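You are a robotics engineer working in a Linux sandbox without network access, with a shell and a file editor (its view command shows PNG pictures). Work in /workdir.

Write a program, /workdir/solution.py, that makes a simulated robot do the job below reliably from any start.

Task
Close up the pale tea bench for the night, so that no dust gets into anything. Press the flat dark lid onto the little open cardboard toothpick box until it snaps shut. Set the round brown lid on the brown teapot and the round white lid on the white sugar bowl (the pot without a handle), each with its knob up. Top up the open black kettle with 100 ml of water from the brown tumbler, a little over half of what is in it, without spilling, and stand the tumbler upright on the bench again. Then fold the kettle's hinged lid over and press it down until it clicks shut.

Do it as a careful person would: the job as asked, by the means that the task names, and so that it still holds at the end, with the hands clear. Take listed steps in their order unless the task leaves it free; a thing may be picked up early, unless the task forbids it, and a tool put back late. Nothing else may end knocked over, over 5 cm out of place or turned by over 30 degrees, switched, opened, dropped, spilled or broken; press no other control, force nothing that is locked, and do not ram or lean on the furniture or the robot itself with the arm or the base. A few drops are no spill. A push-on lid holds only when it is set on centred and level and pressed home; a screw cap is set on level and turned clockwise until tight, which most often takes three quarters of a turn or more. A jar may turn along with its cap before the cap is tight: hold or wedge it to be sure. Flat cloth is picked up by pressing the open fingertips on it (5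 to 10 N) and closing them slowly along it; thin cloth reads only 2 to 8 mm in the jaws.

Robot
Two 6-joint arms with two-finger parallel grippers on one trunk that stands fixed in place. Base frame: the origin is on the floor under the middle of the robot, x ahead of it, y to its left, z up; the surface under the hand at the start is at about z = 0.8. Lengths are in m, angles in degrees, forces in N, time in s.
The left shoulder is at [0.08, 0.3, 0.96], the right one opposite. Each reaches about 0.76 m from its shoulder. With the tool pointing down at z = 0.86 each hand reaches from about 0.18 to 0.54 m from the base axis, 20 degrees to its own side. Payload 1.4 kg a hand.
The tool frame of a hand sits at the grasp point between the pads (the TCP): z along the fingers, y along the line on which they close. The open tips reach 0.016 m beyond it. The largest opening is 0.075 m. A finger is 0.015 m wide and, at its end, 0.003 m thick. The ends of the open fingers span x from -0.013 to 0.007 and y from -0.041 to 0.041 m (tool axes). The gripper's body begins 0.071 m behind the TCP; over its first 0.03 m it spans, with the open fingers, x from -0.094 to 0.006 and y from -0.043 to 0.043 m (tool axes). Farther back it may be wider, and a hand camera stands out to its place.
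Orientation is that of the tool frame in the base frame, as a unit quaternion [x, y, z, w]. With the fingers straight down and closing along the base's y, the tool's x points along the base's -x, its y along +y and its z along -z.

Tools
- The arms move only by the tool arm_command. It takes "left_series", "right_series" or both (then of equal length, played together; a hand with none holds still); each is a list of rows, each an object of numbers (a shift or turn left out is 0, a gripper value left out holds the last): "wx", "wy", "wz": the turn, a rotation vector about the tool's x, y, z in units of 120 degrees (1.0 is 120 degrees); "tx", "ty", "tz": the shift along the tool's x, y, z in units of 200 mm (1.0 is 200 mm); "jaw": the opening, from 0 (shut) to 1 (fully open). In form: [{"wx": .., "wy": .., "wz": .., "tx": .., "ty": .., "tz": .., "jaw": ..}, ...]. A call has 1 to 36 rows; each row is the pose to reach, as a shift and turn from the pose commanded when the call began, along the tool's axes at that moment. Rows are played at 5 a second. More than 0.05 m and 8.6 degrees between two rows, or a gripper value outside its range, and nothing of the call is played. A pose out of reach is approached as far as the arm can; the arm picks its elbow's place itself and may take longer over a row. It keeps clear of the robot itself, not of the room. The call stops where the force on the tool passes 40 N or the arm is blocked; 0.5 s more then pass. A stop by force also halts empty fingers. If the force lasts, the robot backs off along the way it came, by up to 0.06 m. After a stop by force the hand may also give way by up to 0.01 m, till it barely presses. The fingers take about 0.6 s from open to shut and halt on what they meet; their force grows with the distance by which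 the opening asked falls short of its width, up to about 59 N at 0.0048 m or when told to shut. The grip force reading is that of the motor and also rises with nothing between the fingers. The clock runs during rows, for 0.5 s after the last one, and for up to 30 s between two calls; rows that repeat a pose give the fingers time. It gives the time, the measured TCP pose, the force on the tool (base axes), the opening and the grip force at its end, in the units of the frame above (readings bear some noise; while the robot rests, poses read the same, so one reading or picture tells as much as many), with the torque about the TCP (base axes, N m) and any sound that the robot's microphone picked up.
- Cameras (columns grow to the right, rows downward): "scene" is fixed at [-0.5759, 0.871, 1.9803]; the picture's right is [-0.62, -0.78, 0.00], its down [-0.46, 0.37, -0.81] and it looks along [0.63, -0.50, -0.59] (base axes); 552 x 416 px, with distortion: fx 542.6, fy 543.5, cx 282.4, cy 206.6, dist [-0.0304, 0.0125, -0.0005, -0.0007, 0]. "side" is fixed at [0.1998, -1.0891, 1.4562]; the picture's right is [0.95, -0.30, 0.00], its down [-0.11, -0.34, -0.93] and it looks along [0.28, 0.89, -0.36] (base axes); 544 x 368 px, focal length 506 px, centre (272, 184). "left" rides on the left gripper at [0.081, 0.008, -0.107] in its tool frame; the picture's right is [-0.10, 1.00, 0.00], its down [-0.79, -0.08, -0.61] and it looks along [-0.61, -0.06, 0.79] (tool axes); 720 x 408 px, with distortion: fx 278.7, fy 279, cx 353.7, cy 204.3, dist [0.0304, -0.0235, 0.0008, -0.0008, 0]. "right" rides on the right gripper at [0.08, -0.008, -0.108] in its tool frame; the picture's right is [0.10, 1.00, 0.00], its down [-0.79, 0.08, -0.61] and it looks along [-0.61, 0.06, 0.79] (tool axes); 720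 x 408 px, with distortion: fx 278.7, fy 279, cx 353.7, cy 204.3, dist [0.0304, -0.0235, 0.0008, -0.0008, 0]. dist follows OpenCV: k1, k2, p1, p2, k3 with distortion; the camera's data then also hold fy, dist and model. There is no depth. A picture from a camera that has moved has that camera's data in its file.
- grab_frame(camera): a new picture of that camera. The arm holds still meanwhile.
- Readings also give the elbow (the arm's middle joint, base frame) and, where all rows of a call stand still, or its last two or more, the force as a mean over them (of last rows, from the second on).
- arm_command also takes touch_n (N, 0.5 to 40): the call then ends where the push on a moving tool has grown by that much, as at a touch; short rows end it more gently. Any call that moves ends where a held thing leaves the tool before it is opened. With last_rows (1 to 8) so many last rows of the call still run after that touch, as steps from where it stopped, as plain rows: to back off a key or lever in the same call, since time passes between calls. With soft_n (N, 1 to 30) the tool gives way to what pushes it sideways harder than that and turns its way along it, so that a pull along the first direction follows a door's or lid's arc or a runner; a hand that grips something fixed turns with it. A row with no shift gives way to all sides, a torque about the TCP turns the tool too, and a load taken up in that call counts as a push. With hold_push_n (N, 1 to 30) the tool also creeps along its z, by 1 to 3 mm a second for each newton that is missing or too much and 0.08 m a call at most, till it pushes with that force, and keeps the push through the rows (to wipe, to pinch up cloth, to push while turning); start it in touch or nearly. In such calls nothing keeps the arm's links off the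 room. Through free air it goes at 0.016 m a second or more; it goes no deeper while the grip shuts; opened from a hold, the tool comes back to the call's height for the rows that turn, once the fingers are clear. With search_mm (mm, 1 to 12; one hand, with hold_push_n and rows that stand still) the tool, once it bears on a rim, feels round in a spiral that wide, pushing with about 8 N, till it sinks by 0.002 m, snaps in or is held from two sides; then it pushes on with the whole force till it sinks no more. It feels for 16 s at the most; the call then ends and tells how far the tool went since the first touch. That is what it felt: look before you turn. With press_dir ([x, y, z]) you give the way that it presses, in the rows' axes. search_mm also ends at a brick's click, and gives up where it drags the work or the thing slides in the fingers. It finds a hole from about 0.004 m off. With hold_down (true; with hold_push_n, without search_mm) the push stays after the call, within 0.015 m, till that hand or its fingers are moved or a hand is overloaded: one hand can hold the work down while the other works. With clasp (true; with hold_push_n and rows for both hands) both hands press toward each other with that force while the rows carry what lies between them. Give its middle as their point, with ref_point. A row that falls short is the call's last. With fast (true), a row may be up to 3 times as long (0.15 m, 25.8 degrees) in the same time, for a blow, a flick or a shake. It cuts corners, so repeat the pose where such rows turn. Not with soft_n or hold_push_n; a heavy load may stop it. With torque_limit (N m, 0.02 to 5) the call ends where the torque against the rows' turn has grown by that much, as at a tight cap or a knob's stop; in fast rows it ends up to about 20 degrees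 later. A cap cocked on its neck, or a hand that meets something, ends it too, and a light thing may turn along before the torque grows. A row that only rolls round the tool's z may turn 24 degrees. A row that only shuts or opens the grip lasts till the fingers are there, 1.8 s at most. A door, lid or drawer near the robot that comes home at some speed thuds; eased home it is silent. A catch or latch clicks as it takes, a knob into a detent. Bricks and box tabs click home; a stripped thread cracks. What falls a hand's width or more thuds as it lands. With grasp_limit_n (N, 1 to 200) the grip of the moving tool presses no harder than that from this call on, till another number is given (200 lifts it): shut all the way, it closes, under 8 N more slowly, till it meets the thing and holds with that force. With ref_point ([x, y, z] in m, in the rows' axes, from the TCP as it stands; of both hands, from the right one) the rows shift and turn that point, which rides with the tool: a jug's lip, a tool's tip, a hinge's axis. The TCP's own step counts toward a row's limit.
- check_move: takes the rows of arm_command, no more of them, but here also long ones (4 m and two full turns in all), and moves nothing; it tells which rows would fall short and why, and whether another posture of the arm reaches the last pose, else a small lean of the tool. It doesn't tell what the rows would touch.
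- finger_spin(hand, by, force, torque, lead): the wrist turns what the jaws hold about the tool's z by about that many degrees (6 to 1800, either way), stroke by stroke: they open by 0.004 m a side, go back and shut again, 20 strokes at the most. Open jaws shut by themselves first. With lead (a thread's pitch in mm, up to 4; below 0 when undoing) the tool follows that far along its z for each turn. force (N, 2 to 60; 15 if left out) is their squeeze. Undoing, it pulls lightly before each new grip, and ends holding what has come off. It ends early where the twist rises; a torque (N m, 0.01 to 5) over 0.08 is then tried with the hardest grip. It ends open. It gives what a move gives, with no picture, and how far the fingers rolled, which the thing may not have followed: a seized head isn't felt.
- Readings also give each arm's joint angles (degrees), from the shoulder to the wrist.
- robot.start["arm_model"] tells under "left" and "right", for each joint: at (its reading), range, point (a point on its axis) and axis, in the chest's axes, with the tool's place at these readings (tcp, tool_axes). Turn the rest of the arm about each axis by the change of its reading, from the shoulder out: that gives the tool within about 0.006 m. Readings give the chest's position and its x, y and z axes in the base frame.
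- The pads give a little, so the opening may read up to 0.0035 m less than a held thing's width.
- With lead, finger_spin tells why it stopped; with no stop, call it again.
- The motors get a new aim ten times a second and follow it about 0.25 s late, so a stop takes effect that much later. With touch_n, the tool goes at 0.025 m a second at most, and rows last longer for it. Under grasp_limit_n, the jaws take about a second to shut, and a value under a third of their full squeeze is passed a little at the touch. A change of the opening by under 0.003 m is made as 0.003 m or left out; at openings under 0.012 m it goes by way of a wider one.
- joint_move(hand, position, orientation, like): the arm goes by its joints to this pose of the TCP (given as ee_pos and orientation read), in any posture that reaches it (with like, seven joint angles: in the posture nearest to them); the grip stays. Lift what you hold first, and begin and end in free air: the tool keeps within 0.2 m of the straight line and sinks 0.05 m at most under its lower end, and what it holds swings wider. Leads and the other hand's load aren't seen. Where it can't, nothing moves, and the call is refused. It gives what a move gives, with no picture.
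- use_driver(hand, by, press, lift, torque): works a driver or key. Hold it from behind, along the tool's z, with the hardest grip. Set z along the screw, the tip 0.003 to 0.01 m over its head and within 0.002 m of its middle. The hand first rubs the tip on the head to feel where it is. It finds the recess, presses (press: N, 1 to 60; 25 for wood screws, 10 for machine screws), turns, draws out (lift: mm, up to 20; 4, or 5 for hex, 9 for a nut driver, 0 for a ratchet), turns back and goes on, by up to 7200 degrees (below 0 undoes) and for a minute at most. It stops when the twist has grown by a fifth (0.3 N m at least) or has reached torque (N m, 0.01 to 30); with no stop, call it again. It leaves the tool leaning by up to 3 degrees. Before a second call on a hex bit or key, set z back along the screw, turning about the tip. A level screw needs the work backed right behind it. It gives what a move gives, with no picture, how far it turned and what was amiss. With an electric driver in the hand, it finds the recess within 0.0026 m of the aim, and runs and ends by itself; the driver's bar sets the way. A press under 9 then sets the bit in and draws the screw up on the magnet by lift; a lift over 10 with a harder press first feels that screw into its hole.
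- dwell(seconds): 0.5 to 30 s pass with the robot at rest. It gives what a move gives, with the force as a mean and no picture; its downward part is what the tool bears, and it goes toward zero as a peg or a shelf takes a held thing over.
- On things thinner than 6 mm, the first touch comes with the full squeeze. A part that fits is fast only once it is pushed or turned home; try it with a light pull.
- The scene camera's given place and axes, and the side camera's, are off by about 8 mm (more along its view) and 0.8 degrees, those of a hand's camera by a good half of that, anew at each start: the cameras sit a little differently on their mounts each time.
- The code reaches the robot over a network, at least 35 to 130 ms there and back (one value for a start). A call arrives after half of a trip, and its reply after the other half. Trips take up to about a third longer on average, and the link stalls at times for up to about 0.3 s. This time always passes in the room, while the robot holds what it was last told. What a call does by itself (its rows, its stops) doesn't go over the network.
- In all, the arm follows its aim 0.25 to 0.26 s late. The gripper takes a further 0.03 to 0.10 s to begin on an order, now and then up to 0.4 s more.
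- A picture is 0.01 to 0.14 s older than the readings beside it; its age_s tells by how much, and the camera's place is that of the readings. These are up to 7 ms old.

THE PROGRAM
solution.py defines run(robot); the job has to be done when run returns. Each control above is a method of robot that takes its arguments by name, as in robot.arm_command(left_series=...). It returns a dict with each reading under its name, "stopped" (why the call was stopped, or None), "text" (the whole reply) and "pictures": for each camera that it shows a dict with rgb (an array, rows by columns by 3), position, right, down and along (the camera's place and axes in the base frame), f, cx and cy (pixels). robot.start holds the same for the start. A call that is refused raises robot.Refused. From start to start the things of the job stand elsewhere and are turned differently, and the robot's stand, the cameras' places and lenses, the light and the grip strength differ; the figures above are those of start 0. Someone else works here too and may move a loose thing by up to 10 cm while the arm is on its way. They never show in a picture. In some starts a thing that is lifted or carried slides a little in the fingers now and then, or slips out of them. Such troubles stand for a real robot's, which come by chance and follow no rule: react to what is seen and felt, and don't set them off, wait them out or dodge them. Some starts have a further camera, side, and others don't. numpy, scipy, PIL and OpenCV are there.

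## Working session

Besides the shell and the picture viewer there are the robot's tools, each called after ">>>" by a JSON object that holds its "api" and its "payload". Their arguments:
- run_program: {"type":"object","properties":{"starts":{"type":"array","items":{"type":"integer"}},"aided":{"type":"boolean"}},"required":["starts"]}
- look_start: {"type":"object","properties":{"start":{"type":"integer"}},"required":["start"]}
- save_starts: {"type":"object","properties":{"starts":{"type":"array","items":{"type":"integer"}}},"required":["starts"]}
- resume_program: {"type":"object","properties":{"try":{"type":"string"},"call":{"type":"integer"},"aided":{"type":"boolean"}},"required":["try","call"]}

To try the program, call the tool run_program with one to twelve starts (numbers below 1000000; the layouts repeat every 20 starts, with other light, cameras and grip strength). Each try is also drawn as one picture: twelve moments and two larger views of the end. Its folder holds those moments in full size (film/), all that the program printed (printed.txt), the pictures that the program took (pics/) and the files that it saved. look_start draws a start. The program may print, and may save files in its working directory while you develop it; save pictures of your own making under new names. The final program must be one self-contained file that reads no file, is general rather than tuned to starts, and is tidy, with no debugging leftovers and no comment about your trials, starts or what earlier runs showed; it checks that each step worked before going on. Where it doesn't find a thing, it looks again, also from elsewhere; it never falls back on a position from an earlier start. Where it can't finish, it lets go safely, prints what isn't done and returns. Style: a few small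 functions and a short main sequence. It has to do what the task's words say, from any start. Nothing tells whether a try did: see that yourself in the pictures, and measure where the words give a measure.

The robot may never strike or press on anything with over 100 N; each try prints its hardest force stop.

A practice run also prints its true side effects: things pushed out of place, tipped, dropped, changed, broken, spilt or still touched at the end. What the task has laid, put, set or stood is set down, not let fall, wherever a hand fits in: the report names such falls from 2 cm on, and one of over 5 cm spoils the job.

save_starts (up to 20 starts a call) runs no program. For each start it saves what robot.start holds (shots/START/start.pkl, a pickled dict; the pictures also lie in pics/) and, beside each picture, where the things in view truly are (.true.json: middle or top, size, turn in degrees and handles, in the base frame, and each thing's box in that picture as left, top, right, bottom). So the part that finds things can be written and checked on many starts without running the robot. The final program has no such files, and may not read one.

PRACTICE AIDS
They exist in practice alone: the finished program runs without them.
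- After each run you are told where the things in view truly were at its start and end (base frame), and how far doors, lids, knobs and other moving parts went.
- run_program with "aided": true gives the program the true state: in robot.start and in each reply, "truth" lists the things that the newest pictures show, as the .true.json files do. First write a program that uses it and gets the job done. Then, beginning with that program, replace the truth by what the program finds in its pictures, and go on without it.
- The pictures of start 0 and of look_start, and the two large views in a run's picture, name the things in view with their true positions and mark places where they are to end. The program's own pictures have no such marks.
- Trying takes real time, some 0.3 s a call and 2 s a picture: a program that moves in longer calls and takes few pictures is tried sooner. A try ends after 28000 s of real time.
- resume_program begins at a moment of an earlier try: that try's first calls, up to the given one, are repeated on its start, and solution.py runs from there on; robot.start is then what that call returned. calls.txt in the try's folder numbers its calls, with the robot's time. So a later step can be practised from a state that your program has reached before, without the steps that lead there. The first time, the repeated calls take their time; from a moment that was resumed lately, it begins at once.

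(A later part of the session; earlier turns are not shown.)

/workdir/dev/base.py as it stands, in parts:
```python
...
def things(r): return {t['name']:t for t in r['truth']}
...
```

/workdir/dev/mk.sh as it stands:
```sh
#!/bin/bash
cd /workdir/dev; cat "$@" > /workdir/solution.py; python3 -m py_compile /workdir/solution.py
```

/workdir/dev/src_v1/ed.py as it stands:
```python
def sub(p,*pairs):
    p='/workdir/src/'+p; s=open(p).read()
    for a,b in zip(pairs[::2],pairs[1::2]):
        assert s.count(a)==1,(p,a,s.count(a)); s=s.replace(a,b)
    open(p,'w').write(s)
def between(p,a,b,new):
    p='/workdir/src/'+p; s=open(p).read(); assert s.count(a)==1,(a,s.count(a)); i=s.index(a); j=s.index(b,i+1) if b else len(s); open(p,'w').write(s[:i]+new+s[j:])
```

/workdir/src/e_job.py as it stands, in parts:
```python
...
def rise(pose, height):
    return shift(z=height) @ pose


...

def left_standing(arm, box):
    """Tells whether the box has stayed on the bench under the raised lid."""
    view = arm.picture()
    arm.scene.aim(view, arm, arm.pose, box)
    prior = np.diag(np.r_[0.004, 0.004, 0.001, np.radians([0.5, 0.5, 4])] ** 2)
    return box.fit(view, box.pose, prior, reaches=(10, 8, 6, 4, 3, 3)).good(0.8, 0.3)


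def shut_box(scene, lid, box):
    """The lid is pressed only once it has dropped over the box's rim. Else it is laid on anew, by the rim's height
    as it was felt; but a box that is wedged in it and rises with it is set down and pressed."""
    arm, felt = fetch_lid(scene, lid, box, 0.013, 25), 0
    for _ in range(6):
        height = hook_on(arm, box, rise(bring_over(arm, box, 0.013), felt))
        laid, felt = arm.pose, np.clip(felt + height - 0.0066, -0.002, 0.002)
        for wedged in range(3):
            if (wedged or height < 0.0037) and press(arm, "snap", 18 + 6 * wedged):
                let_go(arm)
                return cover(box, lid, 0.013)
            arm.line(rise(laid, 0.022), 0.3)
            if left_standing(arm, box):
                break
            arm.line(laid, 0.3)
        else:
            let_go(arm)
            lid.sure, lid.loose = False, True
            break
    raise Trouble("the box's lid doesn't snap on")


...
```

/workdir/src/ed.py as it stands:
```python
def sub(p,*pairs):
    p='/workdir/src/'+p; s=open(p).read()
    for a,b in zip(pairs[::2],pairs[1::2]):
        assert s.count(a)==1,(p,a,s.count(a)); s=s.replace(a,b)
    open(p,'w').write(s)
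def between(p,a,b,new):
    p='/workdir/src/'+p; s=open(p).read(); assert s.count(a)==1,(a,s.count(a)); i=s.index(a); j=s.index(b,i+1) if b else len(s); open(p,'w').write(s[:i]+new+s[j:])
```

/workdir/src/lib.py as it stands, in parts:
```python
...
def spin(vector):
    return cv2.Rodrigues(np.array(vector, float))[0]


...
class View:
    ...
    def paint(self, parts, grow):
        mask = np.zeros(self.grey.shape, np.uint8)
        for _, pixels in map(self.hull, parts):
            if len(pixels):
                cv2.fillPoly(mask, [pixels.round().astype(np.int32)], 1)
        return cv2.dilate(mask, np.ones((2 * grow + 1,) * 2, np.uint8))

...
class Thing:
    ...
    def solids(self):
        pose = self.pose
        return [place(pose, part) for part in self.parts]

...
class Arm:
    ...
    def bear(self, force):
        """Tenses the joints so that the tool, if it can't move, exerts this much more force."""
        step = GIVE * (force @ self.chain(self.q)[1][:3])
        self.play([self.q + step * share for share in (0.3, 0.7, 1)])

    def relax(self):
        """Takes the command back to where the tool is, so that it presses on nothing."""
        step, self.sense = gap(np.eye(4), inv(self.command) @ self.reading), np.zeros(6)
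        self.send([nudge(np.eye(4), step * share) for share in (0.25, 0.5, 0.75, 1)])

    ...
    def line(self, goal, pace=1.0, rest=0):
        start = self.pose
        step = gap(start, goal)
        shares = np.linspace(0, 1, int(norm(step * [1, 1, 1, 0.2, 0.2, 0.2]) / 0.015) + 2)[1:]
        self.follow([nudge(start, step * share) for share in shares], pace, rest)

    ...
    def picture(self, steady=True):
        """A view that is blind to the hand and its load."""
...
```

```bash
cd /workdir/src; cat > /tmp/p.py <<'E'
from ed import *
between('e_job.py','def left_standing','def shut_box','''def left_standing(arm, box):
    """Tells whether the box has stayed on the bench: its black mouth then shows under the raised lid."""
    view = arm.picture()
    mouth = view.grey[view.paint(box.detail.solids(), 0) * view.free > 0]
    return np.sum(mouth < view.dim) >= 0.55 * len(mouth)


''')
sub('e_job.py','rise(laid, 0.022)','rise(laid, 0.024)')
E
PYTHONPATH=. python3 /tmp/p.py; grep "RES" ../runs/058_start24/notes.txt ../runs/058_start7/notes.txt | cut -c1-80; cat > x21.py <<'E'
def rel():
    l,b=TRUTH['toothpick box lid'],TRUTH['empty toothpick box']; return np.r_[spin(-Z*np.radians(b['yaw']))@(np.array(l['centre'])-b['centre'])*1000-[0,0,7],(l['yaw']-b['yaw']+90)%180-90,l['tilt'],b['tilt'],b['centre'][2]*1000]
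def experiment(robot,sc,arm):
    box=sc.things['box']; print(left_standing(arm,box),rel()); laid=rise(arm.pose,-.022)
    for newtons in (24,30):
        arm.line(laid,.3); print('down',rel())
        for _ in range(0,newtons,3):
            if 'snap' not in sc.heard: arm.bear(-3*Z); print(rel())
        arm.relax()
        if 'snap' in sc.heard: return print('snap')
        arm.line(rise(laid,.024),.3); print('up',rel(),left_standing(arm,box))
E
export OMP_NUM_THREADS=1; python3 mkx.py 58 24 34 x21.py
```

```text
../runs/058_start24/notes.txt:72 t100 p18 RES felt 0.0 h 1.1 [1 1 3 0 1] bias -1
../runs/058_start24/notes.txt:91 t123 p22 RES felt 0.0 h 2.2 [0 0 3 0 0] bias -1
../runs/058_start24/notes.txt:110 t147 p26 RES felt 0.0 h 1.1 [-1  1  2  0  0] b
../runs/058_start24/notes.txt:129 t171 p30 RES felt 0.0 h -0.3 [0 0 1 0 0] bias 
../runs/058_start24/notes.txt:147 t194 p34 RES felt 0.0 h 5.1 [ 0  1  7 -1  1] b
../runs/058_start7/notes.txt:73 t103 p18 RES felt 0.0 h 1.6 [0 0 1 1 1] bias 1.5
../runs/058_start7/notes.txt:92 t126 p22 RES felt 0.0 h 4.9 [0 1 4 0 0] bias 1.7
```

```bash
cd /workdir; ls src; wc -l src/*.py | tail -50; cat src/mk.sh
```

```text
J.pkl
K.pkl
Q.pkl
S.pkl
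V.pkl
_restore.py
a_geo.py
b_view.py
c_scene.py
d_arm.py
dv.py
e_job.py
e_pour.py
ed.py
lib.py
mk.sh
mkr.py
mkx.py
mv.py
rel.py
t0.py
t1.py
t10.py
t11.py
t12.py
t13.py
t14.py
t15.py
t16.py
t17.py
t18.py
t19.py
t2.py
t20.py
t21.py
t22.py
t23.py
t24.py
t25.py
t26.py
t27.py
t28.py
t29.py
t3.py
t30.py
t31.py
t32.py
t33.py
t34.py
t35.py
t36.py
t37.py
t38.py
t39.py
t4.py
t40.py
t41.py
t42.py
t43.py
t44.py
t45.py
t46.py
t47.py
t48.py
t49.py
t5.py
t50.py
t51.py
t52.py
t53.py
t54.py
t55.py
t56.py
t57.py
t58.py
t59.py
t6.py
t60.py
t61.py
t62.py
t63.py
t64.py
t65.py
t66.py
t67.py
t68.py
t69.py
t7.py
t70.py
t71.py
t72.py
t8.py
t9.py
tap.py
tr.py
x1.py
x10.py
x11.py
x12.py
x13.py
x14.py
x15.py
x16.py
x17.py
x18.py
x19.py
x2.py
x20.py
x21.py
x3.py
x4.py
x5.py
x6.py
x7.py
x8.py
x9.py
    16 src/t51.py
    14 src/t52.py
     6 src/t53.py
     4 src/t54.py
    16 src/t55.py
    20 src/t56.py
    21 src/t57.py
    19 src/t58.py
     8 src/t59.py
    17 src/t6.py
    11 src/t60.py
    34 src/t61.py
    18 src/t62.py
    11 src/t63.py
    13 src/t64.py
    12 src/t65.py
    12 src/t66.py
     8 src/t67.py
    15 src/t68.py
    19 src/t69.py
    17 src/t7.py
    13 src/t70.py
    15 src/t71.py
    11 src/t72.py
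    12 src/t8.py
    16 src/t9.py
    52 src/tap.py
    12 src/tr.py
    11 src/x1.py
    18 src/x10.py
    19 src/x11.py
    10 src/x12.py
    16 src/x13.py
     5 src/x14.py
    16 src/x15.py
    19 src/x16.py
    35 src/x17.py
    29 src/x18.py
    34 src/x19.py
    23 src/x2.py
    25 src/x20.py
    11 src/x21.py
    30 src/x3.py
    30 src/x4.py
    40 src/x5.py
    17 src/x6.py
    31 src/x7.py
    21 src/x8.py
    20 src/x9.py
  4580 total
#!/bin/bash
cd /workdir/src; cat a_geo.py b_view.py c_scene.py d_arm.py $(ls e_*.py 2>/dev/null) > lib.py; cat lib.py "$@" > /workdir/solution.py; python3 -m py_compile /workdir/solution.py
```

```bash
cd /workdir/src; cat e_job.py; cat x21.py
```

```text
# ---------------------------------------------------------------- finding, picking up and setting down

VIEWPOINTS = [(40, 0.24, 0.24, 20), (25, 0.27, 0.32, 25), (22, 0.28, 0.26, 52), (5, 0.22, 0.22, 15), (55, 0.27, 0.2, 10),
              (-10, 0.25, 0.25, 15), (45, 0.3, 0.3, 45), (20, 0.28, 0.2, 0), (5, 0.32, 0.3, 45)]


def rise(pose, height):
    return shift(z=height) @ pose


def survey(scene, wanted, least=0):
    """Looks over the bench with both hands, from ever new viewpoints, until the wanted things are found."""
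    for count, (heading, radius, height, lean) in enumerate(VIEWPOINTS):
        if count >= least and all(thing.sure for thing in wanted):
            break
        for arm in scene.arms:
            with suppress(Trouble):
                arm.go(arm.around(-heading * np.sign(arm.pivots[0, 1]), radius, BENCH + height, lean))
                scene.look(arm)
                if heading > 30:
                    arm.park()
    for arm in scene.arms:
        arm.park()
    missing = [thing.name for thing in wanted if not thing.sure]
    if missing:
        raise Trouble("can't find the " + " or the ".join(missing))


def strain(arm, poses, but=(), width=None, least=0.002):
    """How awkward it is for the arm to go through these poses; infinite if it can't."""
    postures = []
    for pose in poses:
        postures.append(arm.solve(pose, postures[-1]) if postures else arm.posture(pose))
        if postures[-1] is None:
            return np.inf
    postures = np.array(postures)
    room = arm.clearance(postures, but, width, landing=True)
    margin = np.degrees(np.minimum(postures - arm.limits[:, 0], arm.limits[:, 1] - postures).min(0))
    cramp = (np.maximum(0, 1 - margin / [20, 20, 52, 10, 30, 15]) ** 2) @ [6, 6, 30, 6, 6, 6]
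    twist = norm((postures[0] - arm.limits.mean(1))[4:] * [1, 0.5]) ** 2
    return cramp + twist + 8 * max(0, 1 - room / 0.025) ** 2 if room > least else np.inf


def cheapest(plans):
    return min(plans, key=lambda plan: plan[0])


def best_plan(plans):
    cost, plan = cheapest(plans)
    if cost == np.inf:
        raise Trouble("no way is within reach and clear of the other things")
    return plan


def confirm(arm, thing, leeway=0.015):
    """Looks at a thing; tells whether it is still where it was thought to be."""
    before = thing.pose
    return arm.scene.look(arm, thing) and norm(gap(before, thing.pose) * [1, 1, 1, 0.05, 0.05, 0.05]) < leeway


def grasp(arm, thing, grip, width, squeeze, backs):
    """Closes the fingers at a pose in the thing's frame, and looks again from these distances on the way."""
    arm.set_jaws(min(JAW, width + 0.024))
    start = thing.pose @ grip @ shift(z=-backs[0])
    arm.go(start)
    for back, leeway in zip(backs, (0.015, 0.006)):
        arm.settle(thing.pose @ grip @ shift(z=-back), 3, tries=3)
        if not confirm(arm, thing, leeway):
            arm.line(start)
            raise Trouble(f"the {thing.name} isn't where it was")
    close_on(arm, thing, grip, width, squeeze)


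def close_on(arm, thing, grip, width, squeeze):
    arm.line(thing.pose @ grip, 0.5, rest=1)
    arm.settle(thing.pose @ grip, 1.2, 2)
    arm.set_jaws(0, grasp_limit_n=squeeze)
    if abs(arm.width - width) > 0.004:
        let_go(arm)
        raise Trouble(f"the fingers missed the {thing.name}")


def lift(arm, thing, weight):
    """Takes up what the fingers have closed on."""
    pose = arm.pose
    arm.thing, arm.held = thing, inv(pose) @ thing.pose
    thing.stands = thing.loose = False
    arm.bear(Z * weight)
    arm.line(rise(pose, 0.03), 0.5)


def backdrop(view, arm, pose):
    """Blinds the view to the floor and the things that lie behind the held one; returns how much of its outline is left."""
    view.pose = pose @ arm.mount
    behind = [part for thing in arm.scene.standing() for part in thing.solids()] + [place(arm.scene.things["kettle"].pose, DROP)]
    view.free = view.unladen * (1 - view.paint(behind, 3))
    view.pose = arm.mount
    return view.share(arm.load, view.free) / (0.01 + view.share(arm.load, view.unladen))


def check_grip(arm):
    if arm.width < 0.006:
        raise Trouble(f"the {arm.thing.name} has slipped out")


def check_hold(arm):
    """Sees how the held thing sits in the fingers now; tells whether the picture has made that clear.
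    The thing is taken to have slid, or even turned, only if that fits the picture much better."""
    def merit(fit):
        """A flat lid's top has to fit as well, since its edge can pass for the outline."""
        tops = [arm.load[0][thing.parts[0][:, 2] > 0]] if thing.period else []
        qualities = [Fit(view, [top], thing.cue, thing.rough, fit.pose, spread(0.2, 0.2), reaches=(3,)).quality for top in tops]
        return np.mean([fit.quality] + qualities) - 0.02 * fit.strain

    check_grip(arm)
    view, thing = arm.picture(), arm.thing
    bare = backdrop(view, arm, arm.pose)
    fits = [(0, Fit(view, arm.load, thing.cue, thing.rough, np.eye(4), spread(0.7, 0.7), reaches=(4, 3, 3)))]
    for doubt, degrees, pitches in ((0.06, 1, [0]), (0.2, 8, [0, -0.2, 0.2])) if bare > 0.6 else ():
        prior = np.diag(np.r_[0.004, 0.001, 0.004, np.radians([1.5, degrees, 1.5])] ** 2)
        fits += [(doubt, Fit(view, arm.load, thing.cue, thing.rough, np.eye(4), prior, np.r_[x, 0, z, 0, pitch, 0], (10, 8, 6, 4, 3, 3)))
                 for x, z, pitch in grid([0, -0.006, 0.006], [0, -0.006, 0.006], pitches)]
    fit = max(fits, key=lambda entry: merit(entry[1]) - entry[0])[1]
    clear = bare > 0.45 and fit.good(0.7 if thing.period else 0.54, 0.2)
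    if clear:
        arm.held = fit.pose @ arm.held
    return clear


def inspect(arm):
    """Holds the load up before bare bench to see how it sits."""
    view = arm.picture()
    poses = [arm.around(heading, radius, BENCH + height, lean)
             for heading, radius, height, lean in grid(np.arange(-45, 46, 15), [0.22, 0.3], [0.07, 0.14, 0.2], [0, -15, 15])]
    poses.sort(key=lambda pose: norm(gap(arm.pose, pose)[:3]) - 3 * backdrop(view, arm, pose))
    for pose in islice((pose for pose in poses if strain(arm, [pose]) < 4), 0, 9, 3):
        arm.go(pose)
        if check_hold(arm):
            return
    raise Trouble(f"can't see how the {arm.thing.name} sits in the fingers")


def lower(arm, pose):
    """Sets the held thing gently down on a pose from above; returns how far above it has come to rest.
    It never steps back up, since the joints' friction throws the hand about at each reversal."""
    goal = pose @ inv(arm.held)
    above = lambda: arm.pose[2, 3] - goal[2, 3]
    for height in (0.036, 0.027, 0.02, 0.015):
        arm.line(rise(goal, min(height, above())), 0.6, rest=1)
    firm = min(arm.slack, 0) - 0.008
    for _ in range(10):
        aside = above() > 0.0035 and norm(gap(arm.pose, goal)[:2]) > 0.0015
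        if above() < -0.003 or arm.slack < firm and not aside:
            break
        arm.line(rise(goal, above() - (0 if aside else 0.005)), 0.4)
    return above()


def let_go(arm, back=0.06):
    arm.relax()
    arm.set_jaws(min(JAW, max(arm.width, 0.02) + 0.02))
    arm.thing = None
    arm.line(arm.pose @ shift(z=-back), 0.6)


def put_back(arm):
    """Stands the held thing where it came from, or on the nearest free spot."""
    thing = arm.thing
    spots = sorted(grid(*[np.linspace(-0.08, 0.08, 9)] * 2), key=norm)
    poses = (shift(*spot) @ thing.pose for spot in spots)
    fixed = [arm.scene.things["kettle"]]
    pose = next((pose for k, pose in enumerate(poses) if strain(arm, [pose @ inv(arm.held)], [] if k else fixed) < np.inf), thing.pose)
    arm.go(rise(pose @ inv(arm.held), 0.05), 0.6)
    check_hold(arm)
    lower(arm, pose)
    thing.put(pose)
    thing.stands = thing.loose = True
    let_go(arm, 0.08)
    arm.scene.look(arm, thing)


def press(arm, sound, newtons):
    """Presses straight down, harder and harder, until the sound is heard."""
    for _ in range(0, newtons, 3):
        if sound not in arm.scene.heard:
            arm.bear(-3 * Z)
    arm.relax()
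    return sound in arm.scene.heard


# ---------------------------------------------------------------- the loose lids

def lid_grips(lid):
    """Ways to hold a lid, as (penalty, the tool's pose in the lid's frame, width)."""
    if lid.period:
        return [((lean / 20) ** 2 + 20 * width,
                 shift(z=0.002 + 0.004 * np.sin(np.radians(lean))) @ pointing(yaw, lean) @ shift(-0.001, 0, -0.016), width)
                for yaw, width in ((0, 0.037), (90, 0.062)) for lean in (15, 28, 40)]
    knob = lid.parts[-1]
    widest = knob[knob[:, 0] == knob[:, 0].max()].mean(0)
    return [((lean / 30) ** 2, shift(z=widest[2]) @ pointing(0, lean) @ shift(z=-0.008), 2 * widest[0] - 0.001)
            for lean in (0, 15, 30, 40, 46, 51, 55)]


def hovering(tool, base, spot=(0.04, 0, 0.1)):
    """The pose near the seating one in which the base's mouth lies at this spot in the tool frame."""
    return tool @ frame(place(inv(tool) @ base.pose, Z * base.parts[-1][:, 2].max()) - spot)


def outlooks(arm, tool, base):
    """Poses near the seating one from which the camera sees both the base and the held lid, the best first."""
    def hidden(pose):
        arm.scene.aim(view, arm, pose, base)
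        shown = view.share(base.solids(), view.free) / 2 + view.share(base.detail.solids(), view.free)
        return 4 * norm(gap(tool, pose)[:3]) - shown - min(0.8, backdrop(view, arm, pose))

    view = arm.picture()
    poses = [hovering(tool, base, spot) for spot in grid([0.02, 0.03, 0.04, 0.05], np.linspace(-0.09, 0.09, 7), [0.095])]
    return sorted((pose for pose in poses if strain(arm, [pose], least=0.01) < np.inf), key=hidden) + [hovering(tool, base)]


def seatings(arm, lid, base, height, grip, width, least=0.002):
    """The turns in which a lid so held can go on its base, as (cost, its pose in the base's frame)."""
    seats = [shift(z=height) @ turn(Z, angle) for angle in range(0, 360, lid.period or 15)]
    tools = [base.pose @ seat @ grip for seat in seats]
    return [(strain(arm, [tool, hovering(tool, base)], [lid, base], width + 0.015, least), seat) for tool, seat in zip(tools, seats)]


def plan_lid(scene, lid, base, height):
    plans = []
    for arm in scene.arms:
        for penalty, grip, width in lid_grips(lid):
            grips = [turn(Z, angle) @ grip for angle in range(0, 360, lid.period or 15)]
            cost, grip = cheapest((strain(arm, [lid.pose @ grip, lid.pose @ grip @ shift(z=-0.06)], [lid],
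                                          min(JAW, width + 0.024)), grip) for grip in grips)
            if cost < np.inf:
                cost += penalty + cheapest(seatings(arm, lid, base, height, grip, width))[0]
            plans.append((cost, (arm, grip, width)))
    return best_plan(plans)


def fetch_lid(scene, lid, base, height, squeeze):
    arm, grip, width = plan_lid(scene, lid, base, height)
    grasp(arm, lid, grip, width, squeeze, (0.06, 0.022))
    lift(arm, lid, 0.5)
    return arm


def bring_over(arm, base, height):
    """Carries the held lid to just over its base, wherever that is by now; returns the pose it is to have."""
    planned, checked, tried = base.pose, False, []
    for _ in range(6):
        least = 0.002 if norm(gap(planned, base.pose)[:3]) < 0.015 else 0.012
        seat = best_plan(seatings(arm, arm.thing, base, height, inv(arm.held), arm.width, least))
        goals, before = outlooks(arm, base.pose @ seat @ inv(arm.held), base), base.pose
        goal = min(goals, key=lambda goal: sum(norm(gap(goal, other)[:3]) < 0.04 for other in tried))
        arm.go(goal)
        arm.settle(goal, 3, tries=3)
        if not confirm(arm, base):
            if norm(gap(before, base.pose)) < 0.01:
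                tried.append(goal)
                base.sure &= len(tried) < 2
                survey(arm.scene, [base])
            checked = False
        elif check_hold(arm) or checked:
            return base.pose @ seat
        else:
            inspect(arm)
            checked = True
    raise Trouble(f"can't get a clear look at the {base.name}")


def cover(base, lid, height):
    base.reshape(base.parts + [part + Z * height for part in lid.parts])


def hooking(corner, depth, out, slant):
    """The lid's pose in its seat's frame, slanting down by so many mm along its length and width toward
    one corner, which lies so many mm below the box's rim and outside its two walls."""
    low = np.r_[corner * [0.031, 0.0185], 0]
    lean = spin(np.array([-corner[1] * slant[1] / 37, corner[0] * slant[0] / 62, 0]))
    return frame(low + np.r_[corner * out, 7 - depth] / 1000, lean) @ frame(-low)


HOOK = [(-20, (26, 20), (7, 9)), (-12, (18, 15), (7, 9)), (-6, (12, 11), (7, 9)), (-1.5, (7, 7.5), (7, 9)), (3, (1.5, 4.5), (7, 9)),
        (4.6, (-3.5, 2), (7, 9)), (4.8, (-5.5, -2.5), (2, 6)), (6, (-7.5, -5), (0, 0))]


def hook_on(arm, box, seat):
    """Lays the held lid on the box with one corner first. The walls beside it catch the box and draw it into line."""
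    way = lambda corner: [seat @ hooking(corner, *stop) @ inv(arm.held) for stop in HOOK]
    for tool in best_plan((strain(arm, way(corner)[1::2], [box]), way(corner)) for corner in grid([-1, 1], [-1, 1])):
        arm.line(tool, 0.3, rest=1)
    box.put(arm.pose @ arm.held)
    return (arm.pose @ arm.held)[2, 3] - seat[2, 3]


def left_standing(arm, box):
    """Tells whether the box has stayed on the bench: its black mouth then shows under the raised lid."""
    view = arm.picture()
    mouth = view.grey[view.paint(box.detail.solids(), 0) * view.free > 0]
    return np.sum(mouth < view.dim) >= 0.55 * len(mouth)


def shut_box(scene, lid, box):
    """The lid is pressed only once it has dropped over the box's rim. Else it is laid on anew, by the rim's height
    as it was felt; but a box that is wedged in it and rises with it is set down and pressed."""
    arm, felt = fetch_lid(scene, lid, box, 0.013, 25), 0
    for _ in range(6):
        height = hook_on(arm, box, rise(bring_over(arm, box, 0.013), felt))
        laid, felt = arm.pose, np.clip(felt + height - 0.0066, -0.002, 0.002)
        for wedged in range(3):
            if (wedged or height < 0.0037) and press(arm, "snap", 18 + 6 * wedged):
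                let_go(arm)
                return cover(box, lid, 0.013)
            arm.line(rise(laid, 0.024), 0.3)
            if left_standing(arm, box):
                break
            arm.line(laid, 0.3)
        else:
            let_go(arm)
            lid.sure, lid.loose = False, True
            break
    raise Trouble("the box's lid doesn't snap on")


def set_lid(scene, lid, pot):
    height = {"teapot": 0.087, "sugar bowl": 0.058}[pot.name]
    arm = fetch_lid(scene, lid, pot, height, 30)
    for attempt in range(4):
        pose = bring_over(arm, pot, height)
        if -0.005 < lower(arm, pose) < 0.002 + 0.0005 * attempt:
            let_go(arm)
            cover(pot, lid, height)
            scene.look(arm)
            return
        arm.line(rise(arm.pose, 0.03))
    raise Trouble(f"the lid doesn't sit on the {pot.name}")
def rel():
    l,b=TRUTH['toothpick box lid'],TRUTH['empty toothpick box']; return np.r_[spin(-Z*np.radians(b['yaw']))@(np.array(l['centre'])-b['centre'])*1000-[0,0,7],(l['yaw']-b['yaw']+90)%180-90,l['tilt'],b['tilt'],b['centre'][2]*1000]
def experiment(robot,sc,arm):
    box=sc.things['box']; print(left_standing(arm,box),rel()); laid=rise(arm.pose,-.022)
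    for newtons in (24,30):
        arm.line(laid,.3); print('down',rel())
        for _ in range(0,newtons,3):
            if 'snap' not in sc.heard: arm.bear(-3*Z); print(rel())
        arm.relax()
        if 'snap' in sc.heard: return print('snap')
        arm.line(rise(laid,.024),.3); print('up',rel(),left_standing(arm,box))
```

>>> {"api": "resume_program", "payload": {"try": "058_start24", "call": 147, "aided": true}}

```text
start 24: the program ran to its end; ended at 217 s after 21 calls; force stops 0; side effects: pick box/cap is still touched; picture: runs/059_start24/film.png
truly, at the start (base frame, m): empty toothpick box middle [0.449, 0.226, 0.81], turned -134.0 degrees; teapot lid middle [0.353, -0.185, 0.816], turned 88.0 degrees; brown teapot middle [0.526, -0.181, 0.847], turned 11.0 degrees; sugar bowl lid middle [0.39, -0.014, 0.818], turned -153.0 degrees; sugar bowl middle [0.53, 0.03, 0.832], turned 90.0 degrees; smoked tumbler middle [0.53, 0.38, 0.865], turned 90.0 degrees; kettle middle [0.59, 0.187, 0.914], turned -90.0 degrees; tea bench top [0.53, -0.05, 0.8], turned 90.0 degrees; kettle lid middle [0.591, 0.165, 1.072], turned to 82.0 degrees (shut 0.0, open 82.0); toothpick box lid middle [0.38, 0.28, 0.804], turned 90.0 degrees; blue teacup middle [0.45, -0.45, 0.836], turned -140.0 degrees; white guest towel middle [0.424, 0.44, 0.812], its own corners [[0.478, 0.378, 0.803], [0.481, 0.383, 0.809], [0.503, 0.397, 0.807], [0.479, 0.376, 0.819]], 29% lying open; kettle switch middle [0.493, 0.163, 0.838], turned to 0.0 degrees (shut 0.0, open 14.0); kettle base middle [0.59, 0.218, 0.811], turned -90.0 degrees; tea tray middle [0.49, -0.54, 0.825], turned 90.0 degrees; teaspoon middle [0.56, -0.55, 0.816], turned 95.0 degrees
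truly, at the end (base frame, m): empty toothpick box middle [0.447, 0.214, 0.811], turned -133.0 degrees; teapot lid middle [0.353, -0.185, 0.816], turned 88.0 degrees; brown teapot middle [0.526, -0.181, 0.847], turned 11.0 degrees; sugar bowl lid middle [0.39, -0.014, 0.818], turned -153.0 degrees; sugar bowl middle [0.53, 0.03, 0.832], turned 90.0 degrees; smoked tumbler middle [0.53, 0.38, 0.865], turned 90.0 degrees; kettle middle [0.59, 0.187, 0.914], turned -90.0 degrees; tea bench top [0.53, -0.05, 0.8], turned 90.0 degrees; kettle lid middle [0.591, 0.165, 1.072], turned to 82.0 degrees (shut 0.0, open 82.0); toothpick box lid middle [0.448, 0.214, 0.818], turned 47.0 degrees; kettle switch middle [0.493, 0.163, 0.838], turned to 0.0 degrees (shut 0.0, open 14.0); kettle base middle [0.59, 0.218, 0.811], turned -90.0 degrees; white guest towel middle [0.424, 0.44, 0.812], its own corners [[0.478, 0.378, 0.803], [0.481, 0.383, 0.809], [0.503, 0.397, 0.807], [0.479, 0.376, 0.819]], 29% lying open; blue teacup middle [0.45, -0.45, 0.836], turned -140.0 degrees; kettle base cord middle [0.786, 0.344, 0.827]; tea tray middle [0.49, -0.54, 0.825], turned 90.0 degrees
truly, parts that move: kettle lid turns from 0 (shut) to 82 (open) degrees: 82 at the start, 82 to 82 on the way, 82 at the end; kettle switch turns from 0 (shut) to 14 (open) degrees: 0 at the start, 0 to 0 on the way, 0 at the end; towel warmer switch turns from -7 (shut) to 7 (open) degrees: -7 at the start, -7 to -7 on the way, -7 at the end
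True [ -2.3   4.6  15.   -6.    0.   18.  820. ]
down [  0.9   2.1   8.   -3.    1.    2.  811. ]
[  0.8   2.1   6.   -1.    1.    1.  810. ]
[  0.1   1.4   5.   -2.    1.    1.  810. ]
[  0.1   1.4   5.   -2.    1.    1.  810. ]
[ -0.6   2.2   5.   -2.    2.    1.  810. ]
[  0.1   2.8   3.   -2.    3.    1.  810. ]
[  0.2   2.8   2.   -3.    5.    1.  810. ]
[  0.2   2.8   3.   -4.    5.    1.  809. ]
[ -0.4   3.6   2.   -4.    6.    0.  809. ]
up [ -0.4   3.6   3.   -3.    6.    4.  835. ] False
down [  0.1   2.8   3.   -1.    6.    4.  812. ]
[  0.   0.   1.   0.   6.   3. 811.]
[  0.   0.  -0.   0.   5.   1. 810.]
[  0.   0.  -0.   0.   5.   1. 810.]
[ -0.7   0.7  -0.    0.    5.    3.  810. ]
snap
```

```bash
cd /workdir/src; cat d_arm.py
```

```text
# ---------------------------------------------------------------- the arms

DETOURS = [(0.04, 0), (0.08, 0.03), (0.04, 0.08), (0.12, 0), (0.12, 0.08), (0.08, 0.15), (0.16, 0.15), (0.1, 0.25)]  # up, back


class Arm:
    """One arm. Its poses are true ones: the readings, put right by what the scene has learnt."""

    def __init__(self, robot, scene, side):
        self.robot, self.scene, self.side = robot, scene, side
        self.slot = np.arange(15) + 15 * len(scene.arms)
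        scene.arms.append(self)
        model, chest = robot.start["arm_model"][side], robot.start["chest position"]
        self.zero, self.limits = np.radians(model["at"])[JOINTS], np.radians(model["range"])[JOINTS]
        self.pivots, self.axes = np.array(model["point"])[JOINTS] + chest, np.array(model["axis"])[JOINTS]
        self.axes /= norm(self.axes, axis=1)[:, None]
        self.tool = frame(np.add(model["tcp"], chest), Rotation.from_matrix(np.array(model["tool_axes"]).T).as_matrix())
        self.zero_slopes = self.chain(self.zero)[1] * np.c_[[1, 1, 1, 0, 0, 0]]
        self.q, self.thing, self.held, self.bench_colour = self.zero, None, None, None
        self.shut, self.lash, self.sense = False, 0.0, np.zeros(6)
        self.read(robot.start)
        self.command = self.reading
        self.clarity, self.mount = camera_mount(View(robot.start["pictures"][side]), self.reading, self.width)

    def chain(self, q):
        """The tool's pose as read at these joint angles, its Jacobian and the joints' places."""
        link, pivots, axes = np.eye(4), [], []
        for pivot, axis, angle in zip(self.pivots, self.axes, q - self.zero):
            pivots.append(link[:3, :3] @ pivot + link[:3, 3])
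            axes.append(link[:3, :3] @ axis)
            swing = spin(axis * angle)
            link = link @ frame(pivot - swing @ pivot, swing)
        pose = link @ self.tool
        return pose, np.c_[np.cross(axes, pose[:3, 3] - pivots), axes].T, np.array(pivots)

    def drift(self, q):
        """How the tool's error follows from joint offsets, a fixed shift and the play at this posture."""
        return np.c_[self.chain(q)[1] - self.zero_slopes, np.eye(6)[:, :3], np.eye(6)]

    def true(self, q):
        return nudge(self.chain(q + self.lash * np.eye(6)[0])[0], self.drift(q) @ self.scene.state[self.slot])

    @property
    def pose(self):
        return self.true(self.q)

    @property
    def slack(self):
        """How far the command lies above the tool."""
        return self.command[2, 3] - self.reading[2, 3]

    @property
    def load(self):
        return [place(self.held, part) for part in self.thing.parts] if self.thing else []

    def solve(self, goal, q=None, model=None):
        """Joint angles that bring the tool to the goal, or None."""
        q, weights = self.q if q is None else q, np.array([1, 1, 1, 0.3, 0.3, 0.3])
        for _ in range(30):
            miss = gap((model or self.true)(q), goal) * weights
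            if norm(miss) < 3e-5:
                return q
            slopes = self.chain(q)[1] * weights[:, None]
            step = np.linalg.solve(slopes.T @ slopes + 1e-4 * np.eye(6), slopes.T @ miss)
            q = np.clip(q + step / max(1, np.abs(step).max() / 0.5), *(self.limits + [0.03, -0.03]).T)
        return None

    def posture(self, goal):
        return self.solve(goal, self.solve(self.around(self.heading(goal[:3, 3]), 0.35, BENCH + 0.1, 20), self.zero))

    def heading(self, point):
        return np.degrees(np.arctan2(*(point[:2] - self.pivots[0, :2])[::-1]))

    def read(self, reply):
        value = lambda name: np.array(reply[f"{self.side}_{name}"], float)
        self.reading = frame(value("ee_pos"), Rotation.from_quat(value("orientation")).as_matrix())
        self.width, self.force = float(value("grip_width")), value("ft_force")
        q = np.radians(value("joint angles"))[JOINTS]
        finer = self.solve(self.reading, q, lambda q: self.chain(q)[0])
        kept = np.exp(-norm(q - self.q) / 0.8)
        self.scene.state[self.slot[9:]] *= kept
        self.scene.fade(self.slot[9:], kept, np.diag(PLAY))
        q = q if finer is None else finer
        self.q, self.lash = q, np.clip(self.lash + self.q[0] - q[0], -LASH, LASH)
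        return reply

    def send(self, moves, jaw=None, **options):
        """Sends rows, given as poses relative to the last command."""
        rows = []
        for move in moves:
            step = gap(np.eye(4), move) / np.repeat([0.2, np.radians(120)], 3)
            rows.append(dict(zip(("tx", "ty", "tz", "wx", "wy", "wz"), map(float, step))))
            if jaw is not None:
                rows[-1]["jaw"] = float(np.clip(jaw / JAW, 0, 1))
        try:
            reply = self.read(self.robot.arm_command(**{self.side + "_series": rows}, **options))
        except self.robot.Refused as refusal:
            raise Trouble(f"a move was refused: {refusal}")
        self.command = self.command @ moves[-1]
        self.scene.heard += "".join(line for line in reply["text"].splitlines() if line.startswith("heard"))
        if reply["stopped"]:
            self.command, self.sense = self.reading, np.zeros(6)
            raise Trouble(f"the {self.side} arm was stopped: {reply['stopped']}")

    def play(self, path):
        """Goes through joint postures, counted from where the tool is read to be. A joint that turns
        back is driven on by as much as its friction holds it."""
        for first in range(0, len(path), 36):
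            postures, before, moves = np.array([self.q, *path[first:first + 36]]), self.sense, []
            for q, step in zip(postures[1:], np.diff(postures, axis=0)):
                self.sense = np.clip(self.sense + step / (0.3 * FRICTION), -1, 1)
                moves.append(inv(self.reading) @ self.chain(q + FRICTION * (self.sense - before))[0])
            self.send(moves)

    def bear(self, force):
        """Tenses the joints so that the tool, if it can't move, exerts this much more force."""
        step = GIVE * (force @ self.chain(self.q)[1][:3])
        self.play([self.q + step * share for share in (0.3, 0.7, 1)])

    def relax(self):
        """Takes the command back to where the tool is, so that it presses on nothing."""
        step, self.sense = gap(np.eye(4), inv(self.command) @ self.reading), np.zeros(6)
        self.send([nudge(np.eye(4), step * share) for share in (0.25, 0.5, 0.75, 1)])

    def timed(self, postures, pace):
        """Rows along a chain of postures that start and end gently; pace 1 is 0.15 m a second at most."""
        fine = np.vstack([np.linspace(a, b, 8, endpoint=False) for a, b in zip(postures, postures[1:])] + [postures[-1]])
        poses = [self.chain(q)[0] for q in fine]
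        steps = [gap(a, b) for a, b in zip(poses, poses[1:])]
        way = np.cumsum([0] + [max(norm(s[:3]) / 0.03, norm(s[3:]) / 0.11, 1e-6) for s in steps])
        share = np.linspace(0, 1, int(1.5 * way[-1] / pace) + 2)[1:]
        return np.array([np.interp(share ** 2 * (3 - 2 * share) * way[-1], way, joint) for joint in fine.T]).T

    def follow(self, poses, pace=1.0, rest=0):
        postures = [self.q]
        for pose in poses:
            postures.append(self.solve(pose, postures[-1]))
            if postures[-1] is None:
                raise Trouble(f"a pose is out of the {self.side} arm's reach")
        self.play([*self.timed(postures, pace), *postures[-1:] * rest])

    def line(self, goal, pace=1.0, rest=0):
        start = self.pose
        step = gap(start, goal)
        shares = np.linspace(0, 1, int(norm(step * [1, 1, 1, 0.2, 0.2, 0.2]) / 0.015) + 2)[1:]
        self.follow([nudge(start, step * share) for share in shares], pace, rest)

    def settle(self, goal, mm, height_mm=None, degrees=0.8, tries=10):
        """Works the soft joints onto the goal; tells whether they got there."""
        for left in range(tries, -1, -1):
            miss = gap(self.pose, goal)
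            if norm(miss[:2]) < mm / 1000 and abs(miss[2]) < (height_mm or mm) / 1000 and norm(miss[3:]) < np.radians(degrees):
                return True
            if left:
                self.line(goal, rest=2)
        return False

    def set_jaws(self, width, **options):
        self.shut = width == 0
        self.send([np.eye(4)] * 4, width, **options)

    def balls(self, q, width):
        """Centres and radii of balls that fill the arm and its load, and which of them may come down to the bench."""
        pose, pivots = self.true(q), self.chain(q)[2]
        hand = np.vstack([hand_balls(width)] + [np.c_[part, np.zeros(len(part))][::len(part) // 60 + 1] for part in self.load])
        links = np.vstack([np.linspace(pivots[2], pivots[3], 5), (pivots[1] + pivots[2]) / 2])
        radii = np.r_[hand[:, 3], [0.045] * len(links)]
        return np.r_[place(pose, hand[:, :3]), links], radii, radii < 0.02

    def clearance(self, postures, but=(), width=None, landing=False):
        """The least room that the arm and its load leave to the bench, the things and the other arm."""
        centres, radii, low = map(np.concatenate, zip(*[self.balls(q, width or self.width) for q in postures]))
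        other = next(arm for arm in self.scene.arms if arm is not self)
        other_centres, other_radii, _ = other.balls(other.q, other.width)
        rooms = [thing.distance(centres) for thing in self.scene.standing(but)]
        rooms.append((norm(centres[:, None] - other_centres, axis=2) - other_radii).min(1))
        rooms.append(centres[:, 2] - BENCH + landing * low)
        return (np.min(rooms, 0) - radii).min()

    def go(self, goal, pace=1.0):
        """Goes to the goal by the shortest way that keeps clear of all that is known."""
        end = self.posture(goal)
        if end is None:
            raise Trouble(f"a pose is out of the {self.side} arm's reach")
        ways = [[self.q, end]]
        for swing, (up, back) in product((0, 0.35), DETOURS):
            stops = []
            for q in (self.q, (self.q + end) / 2, end):
                pose = self.true(q)
                heading = turn(Z, self.heading(pose[:3, 3]))
                stops.append(self.solve(nudge(pose, place(heading, [(-back, 0, up), (0, -swing, 0)]).ravel()), q))
            ways += [[self.q, *via, end] for via in (stops[1:2], stops[::2]) if all(q is not None for q in via)]
        wanted = min(0.035, self.clearance([self.q, end]) - 0.002)
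        rooms = []
        for way in ways:
            rooms.append(self.clearance(self.timed(way, 1.0)))
            if rooms[-1] >= wanted:
                break
        if max(rooms) < min(wanted, 0.008):
            raise Trouble(f"the {self.side} arm finds no clear way")
        self.play(self.timed(ways[int(np.argmax(rooms))], pace))

    def snapshot(self, steady=True):
        """A view from the hand's camera. A steady one is taken again if the arm was still creeping."""
        for _ in range(3):
            before, picture = self.reading, self.robot.grab_frame(camera=self.side)["pictures"][self.side]
            if steady:
                self.read(self.robot.dwell(seconds=0.5))
            if norm(gap(before, self.reading)[:3]) < 0.0007:
                break
        return View(picture)

    def calibrate(self):
        """Finds where the camera sits, against ever new backgrounds until the fingertips show clearly."""
        self.line(shift(-0.02, 0, 0.04) @ self.pose)
        for heading in (0, 15, -15, 30, -30):
            self.line(self.around(heading, 0.2, BENCH + 0.22, 15))
            fresh = camera_mount(self.snapshot(), self.reading, self.width)
            self.clarity, self.mount = max(fresh, (self.clarity, self.mount), key=lambda entry: entry[0])
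            if self.clarity > 0.74:
                break
        self.line(self.home)

    def picture(self, steady=True):
        """A view that is blind to the hand and its load."""
        view = self.snapshot(steady)
        view.pose = self.mount
        view.free = view.clear = view.free * (1 - view.paint(fingers(self.width) + palm(self.width), 4))
        view.unladen = view.free
        view.free = view.clear = view.free * (1 - view.paint(self.load, 5))
        view.pose = self.pose @ self.mount
        if self.bench_colour is None:
            self.bench_colour = view.bench_colour()
        view.set_cues(self.bench_colour)
        return view

    def around(self, heading, radius, height, lean):
        """A pose at this heading and distance from the arm's foot."""
        return shift(*self.pivots[0, :2], height) @ turn(Z, heading) @ shift(radius) @ pointing(0, lean)

    @property
    def home(self):
        return self.around(0, 0.2, BENCH + 0.22, 15)

    def park(self):
        if norm(gap(self.pose, self.home)[:3]) > 0.03:
            self.go(self.home)
```

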